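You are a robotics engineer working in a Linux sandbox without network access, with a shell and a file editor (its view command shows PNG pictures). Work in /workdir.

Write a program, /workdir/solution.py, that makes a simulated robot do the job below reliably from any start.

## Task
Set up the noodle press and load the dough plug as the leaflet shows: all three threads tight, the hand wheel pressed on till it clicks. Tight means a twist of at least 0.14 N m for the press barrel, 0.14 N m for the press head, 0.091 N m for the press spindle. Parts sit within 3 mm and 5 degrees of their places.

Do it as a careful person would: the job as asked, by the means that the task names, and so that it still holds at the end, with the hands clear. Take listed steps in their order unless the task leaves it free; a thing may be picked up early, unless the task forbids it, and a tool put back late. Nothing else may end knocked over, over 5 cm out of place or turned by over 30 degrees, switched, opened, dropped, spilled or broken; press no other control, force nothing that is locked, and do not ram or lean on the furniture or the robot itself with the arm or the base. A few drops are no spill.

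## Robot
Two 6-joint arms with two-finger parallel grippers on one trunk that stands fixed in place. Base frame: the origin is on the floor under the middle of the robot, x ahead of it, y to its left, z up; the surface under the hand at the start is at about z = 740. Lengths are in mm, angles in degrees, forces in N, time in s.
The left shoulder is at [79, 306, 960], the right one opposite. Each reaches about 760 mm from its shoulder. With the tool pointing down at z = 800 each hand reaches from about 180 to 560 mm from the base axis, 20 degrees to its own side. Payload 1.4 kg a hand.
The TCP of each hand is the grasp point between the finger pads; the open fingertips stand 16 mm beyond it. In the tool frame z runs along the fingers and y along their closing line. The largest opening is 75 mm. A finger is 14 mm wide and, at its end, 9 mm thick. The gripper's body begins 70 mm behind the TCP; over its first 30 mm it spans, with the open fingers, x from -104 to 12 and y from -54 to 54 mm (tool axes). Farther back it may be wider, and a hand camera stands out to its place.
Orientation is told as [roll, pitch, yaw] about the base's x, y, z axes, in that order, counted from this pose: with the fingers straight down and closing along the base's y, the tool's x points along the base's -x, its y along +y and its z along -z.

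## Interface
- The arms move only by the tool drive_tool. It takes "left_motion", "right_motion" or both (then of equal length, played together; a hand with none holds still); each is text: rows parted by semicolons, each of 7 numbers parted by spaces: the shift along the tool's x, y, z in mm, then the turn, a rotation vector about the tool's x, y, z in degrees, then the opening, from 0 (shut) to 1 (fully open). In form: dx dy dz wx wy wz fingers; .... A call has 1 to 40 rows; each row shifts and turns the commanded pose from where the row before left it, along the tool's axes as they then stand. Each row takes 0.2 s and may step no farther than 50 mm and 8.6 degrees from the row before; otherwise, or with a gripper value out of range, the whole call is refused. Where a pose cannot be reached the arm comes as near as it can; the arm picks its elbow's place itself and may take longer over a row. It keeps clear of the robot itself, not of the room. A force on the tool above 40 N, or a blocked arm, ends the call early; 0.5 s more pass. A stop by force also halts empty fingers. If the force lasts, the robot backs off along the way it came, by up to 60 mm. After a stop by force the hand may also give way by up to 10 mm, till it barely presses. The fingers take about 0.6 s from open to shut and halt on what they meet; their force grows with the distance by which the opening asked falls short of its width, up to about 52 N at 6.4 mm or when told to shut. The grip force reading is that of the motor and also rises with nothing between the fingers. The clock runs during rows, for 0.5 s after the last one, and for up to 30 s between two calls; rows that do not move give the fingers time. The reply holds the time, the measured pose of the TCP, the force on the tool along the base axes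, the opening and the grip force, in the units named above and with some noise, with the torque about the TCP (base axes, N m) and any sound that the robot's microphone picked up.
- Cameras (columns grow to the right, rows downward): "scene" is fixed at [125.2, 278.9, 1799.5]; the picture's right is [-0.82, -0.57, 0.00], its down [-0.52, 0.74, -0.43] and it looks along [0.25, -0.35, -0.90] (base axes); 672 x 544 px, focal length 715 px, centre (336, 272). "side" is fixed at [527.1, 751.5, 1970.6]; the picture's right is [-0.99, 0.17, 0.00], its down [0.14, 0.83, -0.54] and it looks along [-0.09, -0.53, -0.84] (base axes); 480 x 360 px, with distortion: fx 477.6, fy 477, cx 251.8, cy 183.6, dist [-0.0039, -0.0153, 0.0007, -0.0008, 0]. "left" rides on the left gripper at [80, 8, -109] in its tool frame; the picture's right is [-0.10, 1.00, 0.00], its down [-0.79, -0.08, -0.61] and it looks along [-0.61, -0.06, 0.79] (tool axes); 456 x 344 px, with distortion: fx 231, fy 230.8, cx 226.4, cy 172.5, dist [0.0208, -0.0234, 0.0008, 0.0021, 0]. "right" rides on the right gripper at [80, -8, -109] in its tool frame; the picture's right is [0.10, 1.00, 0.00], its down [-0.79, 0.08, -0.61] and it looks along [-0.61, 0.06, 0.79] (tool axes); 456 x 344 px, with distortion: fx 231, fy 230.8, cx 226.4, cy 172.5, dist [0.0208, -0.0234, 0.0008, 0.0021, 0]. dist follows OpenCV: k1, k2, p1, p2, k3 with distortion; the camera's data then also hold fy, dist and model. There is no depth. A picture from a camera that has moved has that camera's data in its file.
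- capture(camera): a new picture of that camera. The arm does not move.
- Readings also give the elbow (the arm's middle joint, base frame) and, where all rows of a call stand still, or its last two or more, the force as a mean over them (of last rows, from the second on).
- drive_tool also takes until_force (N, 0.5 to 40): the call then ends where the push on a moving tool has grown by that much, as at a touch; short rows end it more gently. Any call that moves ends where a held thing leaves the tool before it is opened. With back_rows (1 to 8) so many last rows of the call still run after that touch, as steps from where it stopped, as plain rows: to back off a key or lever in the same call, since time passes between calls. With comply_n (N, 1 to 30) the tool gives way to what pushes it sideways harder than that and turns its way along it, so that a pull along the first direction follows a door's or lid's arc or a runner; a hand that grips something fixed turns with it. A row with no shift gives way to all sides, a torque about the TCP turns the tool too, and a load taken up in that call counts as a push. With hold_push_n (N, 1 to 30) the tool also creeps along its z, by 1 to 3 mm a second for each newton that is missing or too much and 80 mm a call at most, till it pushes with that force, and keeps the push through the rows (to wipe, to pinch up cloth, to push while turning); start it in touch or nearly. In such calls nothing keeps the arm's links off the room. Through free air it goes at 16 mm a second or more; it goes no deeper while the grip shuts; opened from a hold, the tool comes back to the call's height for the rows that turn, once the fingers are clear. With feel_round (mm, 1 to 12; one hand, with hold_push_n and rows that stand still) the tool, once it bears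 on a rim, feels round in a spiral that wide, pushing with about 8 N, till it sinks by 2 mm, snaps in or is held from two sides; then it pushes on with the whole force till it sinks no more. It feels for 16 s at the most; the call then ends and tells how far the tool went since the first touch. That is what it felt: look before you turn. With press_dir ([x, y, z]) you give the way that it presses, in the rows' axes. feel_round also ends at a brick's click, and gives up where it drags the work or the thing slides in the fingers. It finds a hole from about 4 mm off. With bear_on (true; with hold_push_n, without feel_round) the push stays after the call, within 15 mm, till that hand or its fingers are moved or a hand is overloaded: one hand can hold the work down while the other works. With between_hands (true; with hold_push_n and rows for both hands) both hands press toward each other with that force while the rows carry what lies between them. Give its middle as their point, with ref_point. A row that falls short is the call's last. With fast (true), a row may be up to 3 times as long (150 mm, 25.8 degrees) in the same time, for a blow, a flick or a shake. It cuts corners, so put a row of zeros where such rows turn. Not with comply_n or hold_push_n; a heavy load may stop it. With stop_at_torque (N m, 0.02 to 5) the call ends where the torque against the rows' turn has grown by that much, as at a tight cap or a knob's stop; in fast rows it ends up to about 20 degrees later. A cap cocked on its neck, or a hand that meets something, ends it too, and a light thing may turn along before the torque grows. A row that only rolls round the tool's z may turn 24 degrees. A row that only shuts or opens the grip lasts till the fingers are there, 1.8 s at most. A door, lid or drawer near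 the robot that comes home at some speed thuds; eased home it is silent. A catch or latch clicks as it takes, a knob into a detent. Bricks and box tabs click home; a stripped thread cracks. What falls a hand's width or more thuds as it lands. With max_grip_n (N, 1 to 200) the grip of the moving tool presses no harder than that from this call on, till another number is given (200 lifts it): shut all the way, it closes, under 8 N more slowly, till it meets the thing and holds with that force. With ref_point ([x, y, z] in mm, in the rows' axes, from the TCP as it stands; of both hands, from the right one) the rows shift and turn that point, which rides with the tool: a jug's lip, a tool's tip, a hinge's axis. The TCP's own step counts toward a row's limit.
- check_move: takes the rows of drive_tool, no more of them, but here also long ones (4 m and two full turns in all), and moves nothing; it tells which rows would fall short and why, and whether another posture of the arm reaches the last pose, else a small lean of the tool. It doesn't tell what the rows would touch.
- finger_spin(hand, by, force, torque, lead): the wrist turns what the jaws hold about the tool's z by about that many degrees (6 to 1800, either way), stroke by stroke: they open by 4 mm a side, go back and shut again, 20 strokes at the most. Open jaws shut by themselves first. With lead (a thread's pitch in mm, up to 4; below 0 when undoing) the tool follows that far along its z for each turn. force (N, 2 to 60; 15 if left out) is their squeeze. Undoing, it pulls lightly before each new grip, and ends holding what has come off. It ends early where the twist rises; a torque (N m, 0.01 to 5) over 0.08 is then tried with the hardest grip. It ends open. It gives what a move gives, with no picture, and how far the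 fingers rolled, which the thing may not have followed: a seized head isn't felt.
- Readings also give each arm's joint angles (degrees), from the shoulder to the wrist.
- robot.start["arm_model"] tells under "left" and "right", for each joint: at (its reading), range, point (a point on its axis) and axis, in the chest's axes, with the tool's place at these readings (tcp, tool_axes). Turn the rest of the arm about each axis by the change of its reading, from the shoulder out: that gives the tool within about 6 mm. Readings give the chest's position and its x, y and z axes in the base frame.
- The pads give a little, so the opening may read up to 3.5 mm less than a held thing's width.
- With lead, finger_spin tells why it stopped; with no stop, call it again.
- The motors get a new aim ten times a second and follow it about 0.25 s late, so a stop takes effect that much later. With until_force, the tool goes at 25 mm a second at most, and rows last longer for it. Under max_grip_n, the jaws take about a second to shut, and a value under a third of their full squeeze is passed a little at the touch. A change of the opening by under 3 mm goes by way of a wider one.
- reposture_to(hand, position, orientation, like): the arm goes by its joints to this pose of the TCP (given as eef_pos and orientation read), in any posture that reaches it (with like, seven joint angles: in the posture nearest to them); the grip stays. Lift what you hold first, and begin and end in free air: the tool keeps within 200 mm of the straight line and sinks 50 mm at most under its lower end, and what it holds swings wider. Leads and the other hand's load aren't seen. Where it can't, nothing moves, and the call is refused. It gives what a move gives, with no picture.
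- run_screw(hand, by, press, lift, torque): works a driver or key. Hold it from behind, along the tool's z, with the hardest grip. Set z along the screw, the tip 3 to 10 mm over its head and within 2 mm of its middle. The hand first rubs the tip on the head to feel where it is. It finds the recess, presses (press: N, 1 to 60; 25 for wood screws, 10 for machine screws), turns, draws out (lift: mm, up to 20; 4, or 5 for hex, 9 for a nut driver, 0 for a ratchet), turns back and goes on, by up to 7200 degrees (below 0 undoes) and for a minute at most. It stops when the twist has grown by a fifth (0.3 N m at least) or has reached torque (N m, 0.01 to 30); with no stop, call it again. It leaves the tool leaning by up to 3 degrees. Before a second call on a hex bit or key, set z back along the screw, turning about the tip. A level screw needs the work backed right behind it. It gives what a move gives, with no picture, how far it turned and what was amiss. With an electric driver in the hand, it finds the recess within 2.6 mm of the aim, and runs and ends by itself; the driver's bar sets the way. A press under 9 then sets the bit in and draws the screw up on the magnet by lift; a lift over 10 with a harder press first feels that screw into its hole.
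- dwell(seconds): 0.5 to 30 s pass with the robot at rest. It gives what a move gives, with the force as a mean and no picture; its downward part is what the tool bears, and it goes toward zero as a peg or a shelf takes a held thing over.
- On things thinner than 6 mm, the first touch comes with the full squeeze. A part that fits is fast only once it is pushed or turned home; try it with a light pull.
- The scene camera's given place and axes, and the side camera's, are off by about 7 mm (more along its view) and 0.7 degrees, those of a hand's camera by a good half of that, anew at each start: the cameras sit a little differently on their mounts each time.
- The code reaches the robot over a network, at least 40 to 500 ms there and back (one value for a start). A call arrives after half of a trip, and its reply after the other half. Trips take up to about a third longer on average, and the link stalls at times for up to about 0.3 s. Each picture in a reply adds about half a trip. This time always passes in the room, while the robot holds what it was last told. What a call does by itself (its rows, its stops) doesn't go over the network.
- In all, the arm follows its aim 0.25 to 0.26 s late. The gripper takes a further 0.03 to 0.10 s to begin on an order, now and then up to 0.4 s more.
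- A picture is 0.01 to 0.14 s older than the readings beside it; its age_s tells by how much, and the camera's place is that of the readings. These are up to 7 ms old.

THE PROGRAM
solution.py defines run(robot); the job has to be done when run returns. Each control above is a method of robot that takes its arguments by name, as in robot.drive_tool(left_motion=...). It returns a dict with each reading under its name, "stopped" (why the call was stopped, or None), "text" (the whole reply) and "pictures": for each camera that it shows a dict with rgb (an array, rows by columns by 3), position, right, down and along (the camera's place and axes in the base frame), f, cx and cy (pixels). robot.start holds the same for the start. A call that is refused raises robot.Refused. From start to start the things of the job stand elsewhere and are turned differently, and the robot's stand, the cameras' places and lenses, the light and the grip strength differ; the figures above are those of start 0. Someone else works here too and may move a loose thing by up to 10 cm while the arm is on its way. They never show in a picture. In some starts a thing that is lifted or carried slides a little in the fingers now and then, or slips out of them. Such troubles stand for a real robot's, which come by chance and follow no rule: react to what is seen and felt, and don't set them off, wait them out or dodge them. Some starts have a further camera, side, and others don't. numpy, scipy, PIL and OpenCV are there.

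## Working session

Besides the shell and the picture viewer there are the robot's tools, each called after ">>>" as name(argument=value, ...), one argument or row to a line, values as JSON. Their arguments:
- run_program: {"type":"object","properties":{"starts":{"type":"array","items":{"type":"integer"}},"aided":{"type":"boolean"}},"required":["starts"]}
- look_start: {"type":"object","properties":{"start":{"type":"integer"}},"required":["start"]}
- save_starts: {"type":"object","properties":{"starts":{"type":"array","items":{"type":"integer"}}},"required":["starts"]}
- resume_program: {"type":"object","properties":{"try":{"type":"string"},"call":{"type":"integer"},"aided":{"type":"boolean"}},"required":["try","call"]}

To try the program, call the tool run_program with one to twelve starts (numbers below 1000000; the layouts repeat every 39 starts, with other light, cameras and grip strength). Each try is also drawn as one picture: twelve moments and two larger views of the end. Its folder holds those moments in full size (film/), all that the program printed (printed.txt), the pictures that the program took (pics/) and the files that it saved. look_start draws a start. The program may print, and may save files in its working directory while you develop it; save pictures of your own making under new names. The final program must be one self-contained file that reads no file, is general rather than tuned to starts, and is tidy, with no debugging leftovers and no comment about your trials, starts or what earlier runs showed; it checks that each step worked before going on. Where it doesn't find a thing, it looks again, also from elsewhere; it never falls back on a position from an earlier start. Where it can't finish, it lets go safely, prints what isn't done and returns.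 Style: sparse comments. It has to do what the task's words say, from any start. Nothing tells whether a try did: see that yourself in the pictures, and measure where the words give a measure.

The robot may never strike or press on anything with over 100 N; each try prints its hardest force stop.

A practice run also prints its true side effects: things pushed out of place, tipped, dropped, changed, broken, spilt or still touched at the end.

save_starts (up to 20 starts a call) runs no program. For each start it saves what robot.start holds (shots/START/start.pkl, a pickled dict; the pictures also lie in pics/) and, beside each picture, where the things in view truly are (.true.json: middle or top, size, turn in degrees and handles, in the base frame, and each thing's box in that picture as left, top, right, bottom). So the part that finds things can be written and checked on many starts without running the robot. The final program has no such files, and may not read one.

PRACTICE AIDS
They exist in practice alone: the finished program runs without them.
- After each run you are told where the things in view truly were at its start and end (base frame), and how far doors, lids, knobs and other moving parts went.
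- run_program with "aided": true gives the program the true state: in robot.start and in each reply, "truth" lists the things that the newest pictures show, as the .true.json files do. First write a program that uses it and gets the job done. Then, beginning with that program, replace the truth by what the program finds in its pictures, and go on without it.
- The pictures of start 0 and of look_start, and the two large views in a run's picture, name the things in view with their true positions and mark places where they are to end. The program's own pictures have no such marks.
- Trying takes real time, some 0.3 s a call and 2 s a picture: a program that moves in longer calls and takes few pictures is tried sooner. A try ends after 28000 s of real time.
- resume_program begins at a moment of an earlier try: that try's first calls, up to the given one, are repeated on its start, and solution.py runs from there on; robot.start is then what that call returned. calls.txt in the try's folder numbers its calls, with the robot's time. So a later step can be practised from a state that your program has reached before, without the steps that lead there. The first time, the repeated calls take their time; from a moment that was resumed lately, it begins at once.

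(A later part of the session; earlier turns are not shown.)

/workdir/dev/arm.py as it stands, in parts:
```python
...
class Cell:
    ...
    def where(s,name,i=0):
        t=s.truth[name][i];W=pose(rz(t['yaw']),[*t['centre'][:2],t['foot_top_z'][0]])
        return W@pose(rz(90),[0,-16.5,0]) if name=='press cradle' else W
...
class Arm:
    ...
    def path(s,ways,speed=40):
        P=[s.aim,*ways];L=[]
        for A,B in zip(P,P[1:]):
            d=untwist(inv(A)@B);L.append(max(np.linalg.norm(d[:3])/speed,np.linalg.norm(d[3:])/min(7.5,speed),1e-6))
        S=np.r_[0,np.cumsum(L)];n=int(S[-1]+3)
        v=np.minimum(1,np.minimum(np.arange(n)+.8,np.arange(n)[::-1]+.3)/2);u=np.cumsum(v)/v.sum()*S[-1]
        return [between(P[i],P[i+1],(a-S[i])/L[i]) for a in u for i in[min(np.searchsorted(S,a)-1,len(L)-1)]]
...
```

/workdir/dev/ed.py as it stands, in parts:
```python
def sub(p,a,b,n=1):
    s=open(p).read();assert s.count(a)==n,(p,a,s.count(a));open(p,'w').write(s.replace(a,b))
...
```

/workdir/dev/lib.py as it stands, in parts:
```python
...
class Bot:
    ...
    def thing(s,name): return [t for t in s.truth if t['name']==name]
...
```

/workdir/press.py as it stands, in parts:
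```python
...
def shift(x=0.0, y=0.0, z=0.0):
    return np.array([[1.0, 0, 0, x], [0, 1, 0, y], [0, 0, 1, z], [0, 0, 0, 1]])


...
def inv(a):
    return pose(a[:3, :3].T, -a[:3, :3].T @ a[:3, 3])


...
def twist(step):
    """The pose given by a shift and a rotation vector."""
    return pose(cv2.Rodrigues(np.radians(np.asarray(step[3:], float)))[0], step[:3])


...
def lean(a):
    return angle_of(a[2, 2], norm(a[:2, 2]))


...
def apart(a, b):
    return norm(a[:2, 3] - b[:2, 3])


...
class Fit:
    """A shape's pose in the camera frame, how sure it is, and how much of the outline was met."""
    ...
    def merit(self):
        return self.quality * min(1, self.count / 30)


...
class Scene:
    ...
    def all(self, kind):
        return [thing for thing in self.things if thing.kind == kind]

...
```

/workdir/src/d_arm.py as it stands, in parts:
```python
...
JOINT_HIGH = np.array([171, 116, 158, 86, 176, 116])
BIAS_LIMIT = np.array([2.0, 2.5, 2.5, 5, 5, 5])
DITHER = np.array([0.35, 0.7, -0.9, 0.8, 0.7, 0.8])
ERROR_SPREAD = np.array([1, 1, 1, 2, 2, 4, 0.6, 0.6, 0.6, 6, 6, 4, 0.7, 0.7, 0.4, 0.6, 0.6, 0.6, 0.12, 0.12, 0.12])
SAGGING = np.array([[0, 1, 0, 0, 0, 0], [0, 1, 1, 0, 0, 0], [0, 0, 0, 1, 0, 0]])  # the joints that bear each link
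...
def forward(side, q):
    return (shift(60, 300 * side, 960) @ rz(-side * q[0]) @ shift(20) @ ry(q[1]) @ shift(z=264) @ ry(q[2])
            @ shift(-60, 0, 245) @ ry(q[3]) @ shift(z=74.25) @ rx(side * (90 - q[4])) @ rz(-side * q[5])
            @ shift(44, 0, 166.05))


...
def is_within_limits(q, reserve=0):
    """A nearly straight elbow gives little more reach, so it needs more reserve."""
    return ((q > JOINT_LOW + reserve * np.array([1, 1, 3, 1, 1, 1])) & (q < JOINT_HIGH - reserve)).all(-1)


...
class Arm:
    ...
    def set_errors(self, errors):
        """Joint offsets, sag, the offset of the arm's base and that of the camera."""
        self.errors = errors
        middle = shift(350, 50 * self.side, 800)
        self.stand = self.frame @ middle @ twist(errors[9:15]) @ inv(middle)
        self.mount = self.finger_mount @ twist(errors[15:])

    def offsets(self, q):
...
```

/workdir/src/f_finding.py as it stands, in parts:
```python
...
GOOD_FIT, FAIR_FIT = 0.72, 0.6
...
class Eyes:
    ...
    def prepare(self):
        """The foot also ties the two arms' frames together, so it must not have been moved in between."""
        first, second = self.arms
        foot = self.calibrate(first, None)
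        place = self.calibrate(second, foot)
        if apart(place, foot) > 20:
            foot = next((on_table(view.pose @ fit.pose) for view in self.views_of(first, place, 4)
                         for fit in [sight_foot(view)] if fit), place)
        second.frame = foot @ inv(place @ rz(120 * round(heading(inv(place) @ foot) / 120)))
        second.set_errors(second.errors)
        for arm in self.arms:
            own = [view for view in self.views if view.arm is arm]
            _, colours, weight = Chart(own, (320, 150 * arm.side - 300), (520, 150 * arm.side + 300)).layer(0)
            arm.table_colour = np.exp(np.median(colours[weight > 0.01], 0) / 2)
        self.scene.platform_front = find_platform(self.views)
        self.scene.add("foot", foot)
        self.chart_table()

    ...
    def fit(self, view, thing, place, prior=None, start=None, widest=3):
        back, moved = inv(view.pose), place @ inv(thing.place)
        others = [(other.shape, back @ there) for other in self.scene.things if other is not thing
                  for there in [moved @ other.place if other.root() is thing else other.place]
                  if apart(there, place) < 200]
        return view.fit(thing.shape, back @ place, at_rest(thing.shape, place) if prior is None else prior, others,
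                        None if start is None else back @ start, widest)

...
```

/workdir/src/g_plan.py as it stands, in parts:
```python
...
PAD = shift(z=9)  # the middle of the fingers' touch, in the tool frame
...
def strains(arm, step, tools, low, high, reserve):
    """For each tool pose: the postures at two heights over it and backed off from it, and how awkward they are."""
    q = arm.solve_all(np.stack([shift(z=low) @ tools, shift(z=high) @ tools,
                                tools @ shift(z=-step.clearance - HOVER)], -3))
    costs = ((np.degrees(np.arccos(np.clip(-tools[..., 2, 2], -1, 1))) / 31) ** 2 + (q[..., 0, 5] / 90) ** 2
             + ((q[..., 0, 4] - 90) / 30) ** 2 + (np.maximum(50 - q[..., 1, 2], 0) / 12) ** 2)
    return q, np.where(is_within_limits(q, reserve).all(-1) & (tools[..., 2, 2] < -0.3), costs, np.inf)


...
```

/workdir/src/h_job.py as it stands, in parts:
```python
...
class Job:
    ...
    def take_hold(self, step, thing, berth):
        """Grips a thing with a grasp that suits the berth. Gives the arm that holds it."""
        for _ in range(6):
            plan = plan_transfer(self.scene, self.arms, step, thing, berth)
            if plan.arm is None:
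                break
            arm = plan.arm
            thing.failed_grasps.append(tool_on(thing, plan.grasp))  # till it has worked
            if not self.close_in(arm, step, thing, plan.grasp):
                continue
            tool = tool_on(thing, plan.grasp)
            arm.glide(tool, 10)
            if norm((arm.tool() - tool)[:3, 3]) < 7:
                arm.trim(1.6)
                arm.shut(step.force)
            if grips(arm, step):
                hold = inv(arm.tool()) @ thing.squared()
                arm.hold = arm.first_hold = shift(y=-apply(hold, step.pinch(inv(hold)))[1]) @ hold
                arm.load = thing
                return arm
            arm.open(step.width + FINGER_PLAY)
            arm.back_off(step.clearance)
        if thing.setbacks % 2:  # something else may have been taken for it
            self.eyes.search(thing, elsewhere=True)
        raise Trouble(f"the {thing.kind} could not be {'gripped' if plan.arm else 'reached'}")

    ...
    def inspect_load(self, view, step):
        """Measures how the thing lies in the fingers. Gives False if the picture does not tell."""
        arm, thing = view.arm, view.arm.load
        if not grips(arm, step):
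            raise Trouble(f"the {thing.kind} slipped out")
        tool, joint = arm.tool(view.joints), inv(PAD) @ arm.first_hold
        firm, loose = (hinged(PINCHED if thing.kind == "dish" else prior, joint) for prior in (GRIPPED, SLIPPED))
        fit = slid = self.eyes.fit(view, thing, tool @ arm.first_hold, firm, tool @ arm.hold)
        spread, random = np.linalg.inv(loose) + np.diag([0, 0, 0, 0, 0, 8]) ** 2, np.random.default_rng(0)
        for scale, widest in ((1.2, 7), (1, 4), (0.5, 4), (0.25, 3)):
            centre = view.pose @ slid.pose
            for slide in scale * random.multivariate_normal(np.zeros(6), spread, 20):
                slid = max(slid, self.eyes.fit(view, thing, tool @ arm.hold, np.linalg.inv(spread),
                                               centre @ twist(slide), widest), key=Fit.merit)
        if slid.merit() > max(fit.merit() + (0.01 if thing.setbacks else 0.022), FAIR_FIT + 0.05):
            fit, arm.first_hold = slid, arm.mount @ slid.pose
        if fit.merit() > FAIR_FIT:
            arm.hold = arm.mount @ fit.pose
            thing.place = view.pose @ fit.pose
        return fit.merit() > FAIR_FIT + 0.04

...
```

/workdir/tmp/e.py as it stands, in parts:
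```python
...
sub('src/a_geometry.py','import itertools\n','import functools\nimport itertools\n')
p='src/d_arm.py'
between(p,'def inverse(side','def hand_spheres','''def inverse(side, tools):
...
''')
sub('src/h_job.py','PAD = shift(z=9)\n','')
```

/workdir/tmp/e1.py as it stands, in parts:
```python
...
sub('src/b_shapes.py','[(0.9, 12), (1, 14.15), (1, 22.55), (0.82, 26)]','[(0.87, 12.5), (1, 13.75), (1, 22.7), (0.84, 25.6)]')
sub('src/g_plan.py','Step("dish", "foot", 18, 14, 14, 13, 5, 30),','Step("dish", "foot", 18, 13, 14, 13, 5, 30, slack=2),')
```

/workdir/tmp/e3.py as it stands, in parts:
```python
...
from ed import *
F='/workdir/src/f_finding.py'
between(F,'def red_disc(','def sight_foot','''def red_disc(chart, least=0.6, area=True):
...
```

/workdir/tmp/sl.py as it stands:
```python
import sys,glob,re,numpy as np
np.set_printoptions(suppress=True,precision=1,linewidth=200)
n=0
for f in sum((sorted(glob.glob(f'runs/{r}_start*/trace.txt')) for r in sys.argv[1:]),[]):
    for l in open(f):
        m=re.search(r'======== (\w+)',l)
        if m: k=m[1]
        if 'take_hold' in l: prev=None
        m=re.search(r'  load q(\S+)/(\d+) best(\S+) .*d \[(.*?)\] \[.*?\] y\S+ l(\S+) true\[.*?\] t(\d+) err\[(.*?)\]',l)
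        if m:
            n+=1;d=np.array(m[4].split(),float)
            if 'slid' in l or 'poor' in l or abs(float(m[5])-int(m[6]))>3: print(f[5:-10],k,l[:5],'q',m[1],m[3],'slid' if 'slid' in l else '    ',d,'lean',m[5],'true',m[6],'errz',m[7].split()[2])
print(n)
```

```bash
cd /workdir && cat > tmp/e2.py <<'EOF'
import sys; sys.path.insert(0,'dev')
from ed import *
sub('src/d_arm.py','''        middle = shift(350, 50 * self.side, 800)
        self.stand = self.frame @ middle @ twist(errors[9:15]) @ inv(middle)
''','''        middle = shift(350, 50 * self.side, 800)
        drift = (forward(self.side, HOME + errors[:6]) - forward(self.side, HOME))[:3, 3]
        self.stand = self.frame @ middle @ twist(errors[9:15]) @ inv(middle) @ shift(*-drift)
''')
sub('src/d_arm.py','0.6, 6, 6, 4, 0.7','0.6, 3, 3, 3, 0.7')
sub('src/d_arm.py','BIAS_LIMIT =','HOME = np.array([0, 30, 95, 55, 90, 0])  # about here the position is read right, whatever the joints\' offsets\nBIAS_LIMIT =')
sub('src/f_finding.py','if apart(place, foot) > 20:','if apart(place, foot) > 12:')
sub('src/g_plan.py','''             + ((q[..., 0, 4] - 90) / 30) ** 2 + (np.maximum(50 - q[..., 1, 2], 0) / 12) ** 2)
    return q, np.where(is_within_limits(q, reserve).all(-1) &''','''             + ((q[..., 0, 4] - 90) / 30) ** 2 + (np.maximum(50 - q[..., 1, 2], 0) / 12) ** 2
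             + 12 * ~is_within_limits(q, reserve).all(-1))
    return q, np.where(is_within_limits(q).all(-1) &''')
sub('src/h_job.py','if thing.setbacks % 2:','if thing.setbacks % 3 == 1:')
sub('src/h_job.py','''        tool, joint = arm.tool(view.joints), inv(PAD) @ arm.first_hold
''','''
        def worth(option):
            """A shadow's edge can feign a tilt, so a tilt has to fit better."""
            return option.merit() - min((lean(inv(arm.first_hold) @ arm.mount @ option.pose) / 40) ** 2, 0.11)

        tool, joint = arm.tool(view.joints), inv(PAD) @ arm.first_hold
''')
sub('src/h_job.py','widest), key=Fit.merit)\n        if slid.merit() > max(fit.merit() + (0.01 if thing.setbacks else 0.022), FAIR_FIT + 0.05):','widest), key=worth)\n        if worth(slid) > worth(fit) + (0.01 if thing.setbacks else 0.022) and slid.merit() > FAIR_FIT + 0.05:')
EOF
python tmp/e2.py && python build.py hook trace wraps && python tmp/sl.py 032 034 035 | cut -c1-150; (python tmp/plan.py $(seq 0 19) > tmp/o1 & python tmp/plan.py $(seq 20 38) > tmp/o2; wait); cat tmp/o1 tmp/o2 | cut -c1-200
```

```text
032_start0 die  230  q 0.88 0.89      [-0.7  0.1  0.7 -1.1  4.   0. ] lean 4.9 true 1 errz -1.2
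032_start1 dish   89  q 0.76 0.81 slid [ 3.2  3.2 -4.4  3.9 -5.1 -1.3] lean 6.3 true 1 errz -2.7
032_start1 dish   94  q 0.81 0.81      [ 0.1  0.2 -0.2  0.4  0.2 -0.1] lean 0.4 true 6 errz 2.3
032_start10 dish   88  q 0.73 0.82 slid [ 2.4  3.8  5.6  5.1 -3.9 -1.4] lean 6.3 true 7 errz 7.8
032_start11 leg  106  q 0.81 0.84 slid [ 0.5  2.2 -0.1  3.3 -0.1 -0. ] lean 4.4 true 1 errz -1.9
032_start11 leg  112  q 0.84 0.87 slid [-0.4 -3.9  1.  -3.5  0.3  0.1] lean 3.4 true 3 errz -1.1
032_start4 dish  146  q 0.77 0.82 slid [ 2.2 -0.7 -5.2 -0.5 -4.  -0.4] lean 3.9 true 3 errz 0.1
032_start4 dish  149  q 0.81 0.81      [ 0.2  0.1 -0.3  0.2  0.  -0.1] lean 0.4 true 5 errz 2.7
032_start4 dish  190  q 0.78 0.80 slid [-0.1 -0.1  0.   0.   0.1  0. ] lean 0.3 true 1 errz 1.0
032_start4 dish  250  q 0.80 0.81 slid [-0.3 -0.  -1.  -0.7  0.9 -0.1] lean 1.2 true 1 errz -0.0
032_start4 dish  282  q 0.76 0.77 slid [ 0.9  4.2 -1.7  7.4 -2.9  0.5] lean 6.9 true 4 errz 0.8
032_start4 dish  286  q 0.79 0.82 slid [-5.1 -3.9  6.9 -4.   5.9  1.5] lean 7.2 true 6 errz 9.5
032_start4 dish  302  q 0.78 0.79 slid [ 4.9  3.8 -3.4  0.6 -0.  -5. ] lean 0.7 true 1 errz 1.2
032_start4 dish  309  q 0.78 0.80 slid [ 3.1  2.1 -1.8 -0.   0.7 -2.4] lean 0.6 true 0 errz -0.2
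032_start4 dish  318  q 0.77 0.78 slid [ 3.   2.1 -1.7 -0.1  0.8 -2.2] lean 0.9 true 0 errz 0.7
032_start7 dish   96  q 0.79 0.82 slid [ 2.3  5.6 -5.6  6.1 -2.7 -2. ] lean 6.6 true 1 errz -2.5
032_start7 dish  100  q 0.81 0.82      [ 0.2  0.3 -0.4  0.1 -0.1 -0.2] lean 0.4 true 6 errz 0.7
032_start8 dish   90  q 0.73 0.82 slid [-0.3  1.8  1.6 -3.4  4.9 -3.2] lean 6.4 true 6 errz 6.4
032_start9 dish  131  q 0.80 0.81 slid [-6.5  0.1  4.8  6.4  6.   2.7] lean 9.5 true 6 errz 9.5
032_start9 dish  150  q 0.69 0.73 slid [ 1.5  1.  -1.4  0.5 -0.4 -0.9] lean 0.6 true 1 errz 1.4
032_start9 dish  153  q 0.70 0.72 slid [ 3.2  1.6 -1.9 -1.6 -0.2 -2.4] lean 1.5 true 1 errz -0.8
034_start1 die  225  q 0.85 0.88 slid [-1.4 -0.6  1.5 -2.8  4.3  0. ] lean 5.9 true 1 errz -0.8
034_start1 die  228  q 0.87 0.89      [ 0.1  0.1 -0.3 -0.1  0.2 -0. ] lean 0.5 true 5 errz 0.3
034_start1 die  232  q 0.85 0.85      [-0.3 -0.2  0.4 -0.1  0.1  0. ] lean 0.5 true 5 errz 0.4
034_start18 leg  120  q 0.86 0.89 slid [-0.7 -8.4 -2.1 -1.6  1.   0.4] lean 1.2 true 1 errz -0.4
034_start4 leg  143  q 0.68 0.89 slid [  0.6  -4.5 -15.2  -3.8  -0.4  -0. ] lean 2.9 true 0 errz 3.5
034_start4 barrel  321  q 0.80 0.82 slid [-0.1  0.   0.   0.1 -0.   0. ] lean 1.5 true 2 errz 0.8
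034_start4 wheel  564  q 0.83 0.86 slid [ 0.1  0.2  1.1  0.9 -1.6 -0.4] lean 0.9 true 1 errz 1.7
034_start8 leg  114  q 0.88 0.89      [ 0.6 -0.4  0.1 -0.3 -0.3  0. ] lean 0.6 true 4 errz 1.0
034_start8 leg  180  q 0.85 0.88 slid [ -2.2 -10.3  -2.8  -1.9  -0.2  -0.2] lean 0.6 true 1 errz -2.2
034_start9 leg  181  q 0.86 0.89 slid [-1.3 -4.   0.2 -2.8  0.9  0.1] lean 1.9 true 0 errz -0.8
035_start14 die  238  q 0.76 0.86 slid [  0.7   0.1   2.4  10.7 -10.8  -0. ] lean 15.9 true 1 errz 0.2
035_start14 die  240  q 0.86 0.90 slid [ -1.2  -0.4  -2.3 -10.3  10.5   0.1] lean 13.7 true 14 errz 4.5
035_start14 piston  362  q 0.76 0.79 slid [ 0.5 -0.2 -0.3  0.2 -1.1 -0. ] lean 1.2 true 1 errz -1.1
035_start14 wheel  560  q 0.86 0.90 slid [ 1.6 -1.  -1.3 -0.4 -1.1  1.2] lean 0.9 true 2 errz -0.2
035_start18 leg  132  q 0.86 0.87      [-0.1  0.2  0.   0.2  0.   0. ] lean 0.3 true 4 errz 1.4
035_start18 leg  136  q 0.85 0.87      [-0.   0.   0.1  0.1  0.1  0. ] lean 0.3 true 4 errz 1.2
035_start18 wheel  723  q 0.68 0.75 slid [ 5.1  3.8  0.4  4.2 -5.1 -2.2] lean 6.7 true 1 errz 2.0
035_start18 wheel  726  q 0.73 0.76 slid [ 2.7  1.7 -1.   0.1 -0.9 -5.2] lean 0.6 true 7 errz 5.1
035_start18 wheel  730  q 0.72 0.78 slid [-15.2 -13.8   3.2   2.   -2.6   3.6] lean 3.0 true 8 errz 9.8
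035_start18 wheel  733  q 0.62 0.74 slid [-5.6 -4.1  4.3 -5.6 10.5 21. ] lean 12.2 true 11 errz 15.7
035_start18 wheel  738  q 0.78 0.80 slid [-0.1 -0.   1.   0.5 -2.   4.5] lean 2.1 true 1 errz 4.8
035_start18 wheel  741  q 0.73 0.78 slid [ 7.   1.  -2.2  0.2  1.3  8.2] lean 1.2 true 1 errz 3.7
035_start18 wheel  748  q 0.74 0.76 slid [-0.6  0.2 -0.3 -0.9 -0.7 -6.4] lean 0.9 true 2 errz 5.6
035_start18 wheel  754  q 0.65 0.78 slid [ 0.9 -0.  -0.9  0.7  3.1  6.6] lean 3.2 true 3 errz 5.1
035_start18 wheel  758  q 0.78 0.79 slid [-2.6  0.   1.6 -0.1 -2.   1.9] lean 1.9 true 0 errz 4.5
035_start18 wheel  762  q 0.77 0.80 slid [ 2.4 -0.2 -1.7  0.2  2.1 -1.7] lean 2.1 true 2 errz 4.4
035_start18 wheel  766  q 0.72 0.74 slid [-3.7  0.5  1.3 -0.6 -2.3 -4.2] lean 2.0 true 0 errz 4.1
035_start18 wheel  771  q 0.69 0.78 slid [ 2.9 -0.2 -1.3  0.5  2.5  4.8] lean 2.6 true 2 errz 5.1
035_start18 wheel  781  q 0.75 0.77 slid [-0.1  0.3  1.   0.4 -2.9 -4.7] lean 2.7 true 0 errz 4.4
035_start18 wheel  786  q 0.69 0.78 slid [ 0.1 -0.2 -1.  -0.3  2.7  4.8] lean 2.8 true 3 errz 5.1
035_start18 wheel  792  q 0.77 0.80 slid [ 1.3 -0.2 -1.4 -0.   2.3 -0.8] lean 2.2 true 2 errz 4.4
035_start18 wheel  821  q 0.72 0.75 slid [ 0.   3.3 17.   1.7  0.7 -5.9] lean 2.9 true 1 errz 18.7
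035_start18 wheel  824  q 0.55 0.79 slid [  1.5  -3.1 -16.2  -6.7  -0.7   5.5] lean 5.5 true 1 errz 2.3
035_start18 wheel  830  q 0.75 0.79 slid [-0.7 -5.  -1.8 -1.2  0.1 -1.1] lean 1.1 true 5 errz 2.6
035_start18 wheel  833  q 0.80 0.80      [-0.1  0.2  0.1  0.  -0.   0.2] lean 0.3 true 6 errz 3.0
035_start22 piston  355  q 0.85 0.87 slid [ 0.1 -0.1  0.4 -0.1 -0.4 -0.1] lean 0.5 true 0 errz 0.8
035_start23 die  336  q 0.87 0.90 slid [-1.3 -0.3  1.6 -1.6  5.3  0. ] lean 5.5 true 0 errz 0.9
035_start23 die  340  q 0.84 0.86      [-0.4 -0.1  0.2 -0.1  0.6  0. ] lean 0.5 true 5 errz 3.2
035_start25 leg  275  q 0.72 0.75 slid [-0.7 -0.9 -1.   2.4 -1.2  0.1] lean 3.4 true 2 errz -1.2
035_start25 die  335  q 0.87 0.90 slid [  1.   -1.6   1.3 -16.  -16.1  -0.1] lean 22.6 true 1 errz -0.0
035_start25 die  337  q 0.84 0.87 slid [-1.2  1.8 -0.4 15.9 15.9 -0.1] lean 21.2 true 22 errz 7.5
035_start3 piston  403  q 0.75 0.78 slid [-1.6 -0.1 -0.1  0.3  5.6  0. ] lean 5.6 true 1 errz -1.7
035_start3 piston  406  q 0.79 0.82 slid [ 1.6  0.1 -0.1  0.5 -5.1  0. ] lean 5.2 true 5 errz -0.9
035_start33 die  245  q 0.86 0.89 slid [  0.3   0.1   3.  -10.1 -10.    0.1] lean 14.3 true 0 errz 0.9
035_start33 die  248  q 0.83 0.88 slid [-1.3  0.9 -1.5 14.4 14.4 -0.1] lean 18.8 true 13 errz 3.3
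035_start33 die  268  q 0.87 0.87      [-0.  -0.1 -0.1 -0.1  0.  -0. ] lean 0.1 true 6 errz 0.3
035_start5 die  292  q 0.86 0.89 slid [-1.   0.   1.3 -0.1  5.9  0. ] lean 6.1 true 1 errz -0.7
035_start5 die  298  q 0.85 0.85      [-0.5  0.1  0.3  0.   0.7  0. ] lean 0.8 true 5 errz 1.4
1092
0 [457. -86.] t262 
1 [336.   0.] t275 
2 [431. -39.] t270 
3 [300. -40.] t267 
4 [295.  33.] t285 barr r0/6.5[80] 
5 [354.  15.] t277 
6 [ 363. -208.] t270 
7 [465. -74.] t265 
8 [ 483. -173.] t298 head r42/9.0[140] |spin (14)R l42/4.4 r28/4.3[110] T5
9 [ 443. -120.] t270 
10 [ 283. -118.] t265 
11 [375. -32.] t281 
12 [323. -31.] t275 
13 [408. -81.] t268 
14 [393. -55.] t277 spin l28/6.9[90] 
15 [418. -74.] t284 
16 [ 365. -198.] t269 
17 [328. -32.] t267 
18 [523.  21.] t272 barr r35/6.4[80] |head r42/8.0[90] |spin l42/7.0[90] 
19 [ 322. -137.] t267 spin r42/10.9[130] 
20 [360. -71.] t273 
21 [ 392. -105.] t273 
22 [272. -82.] t272 dish l22/3.8 |leg l10/1.2 |leg l10/1.2 |leg l0/0.7 |crad l0/1.6 |die r0/2.1 |barr r0/1.4[240] |plug r0/1.5 |pist r30/6.3 |head r0/2.5[240] |spin r20/3.3[140] |whee r10/1.2 
23 [270.  -3.] t273 
24 [ 423. -133.] t270 
25 [ 394. -226.] t295 spin (12)R l60/9.8 r20/3.1[140] T8
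26 [284. -39.] t278 
27 [ 294. -118.] t272 
28 [332. -39.] t276 
29 [399.  33.] t283 
30 [292. -49.] t267 
31 [ 403. -166.] t279 spin l60/11.2[110] 
32 [ 304. -180.] t272 
33 [380. -11.] t295 head (inf)R r20/3.3 r20/4.1[150] T12
34 [ 354. -131.] t270 
35 [434. -16.] t265 
36 [296. -84.] t266 
37 [415.  49.] t285 spin l42/8.2[130] 
38 [ 345. -196.] t268 
```

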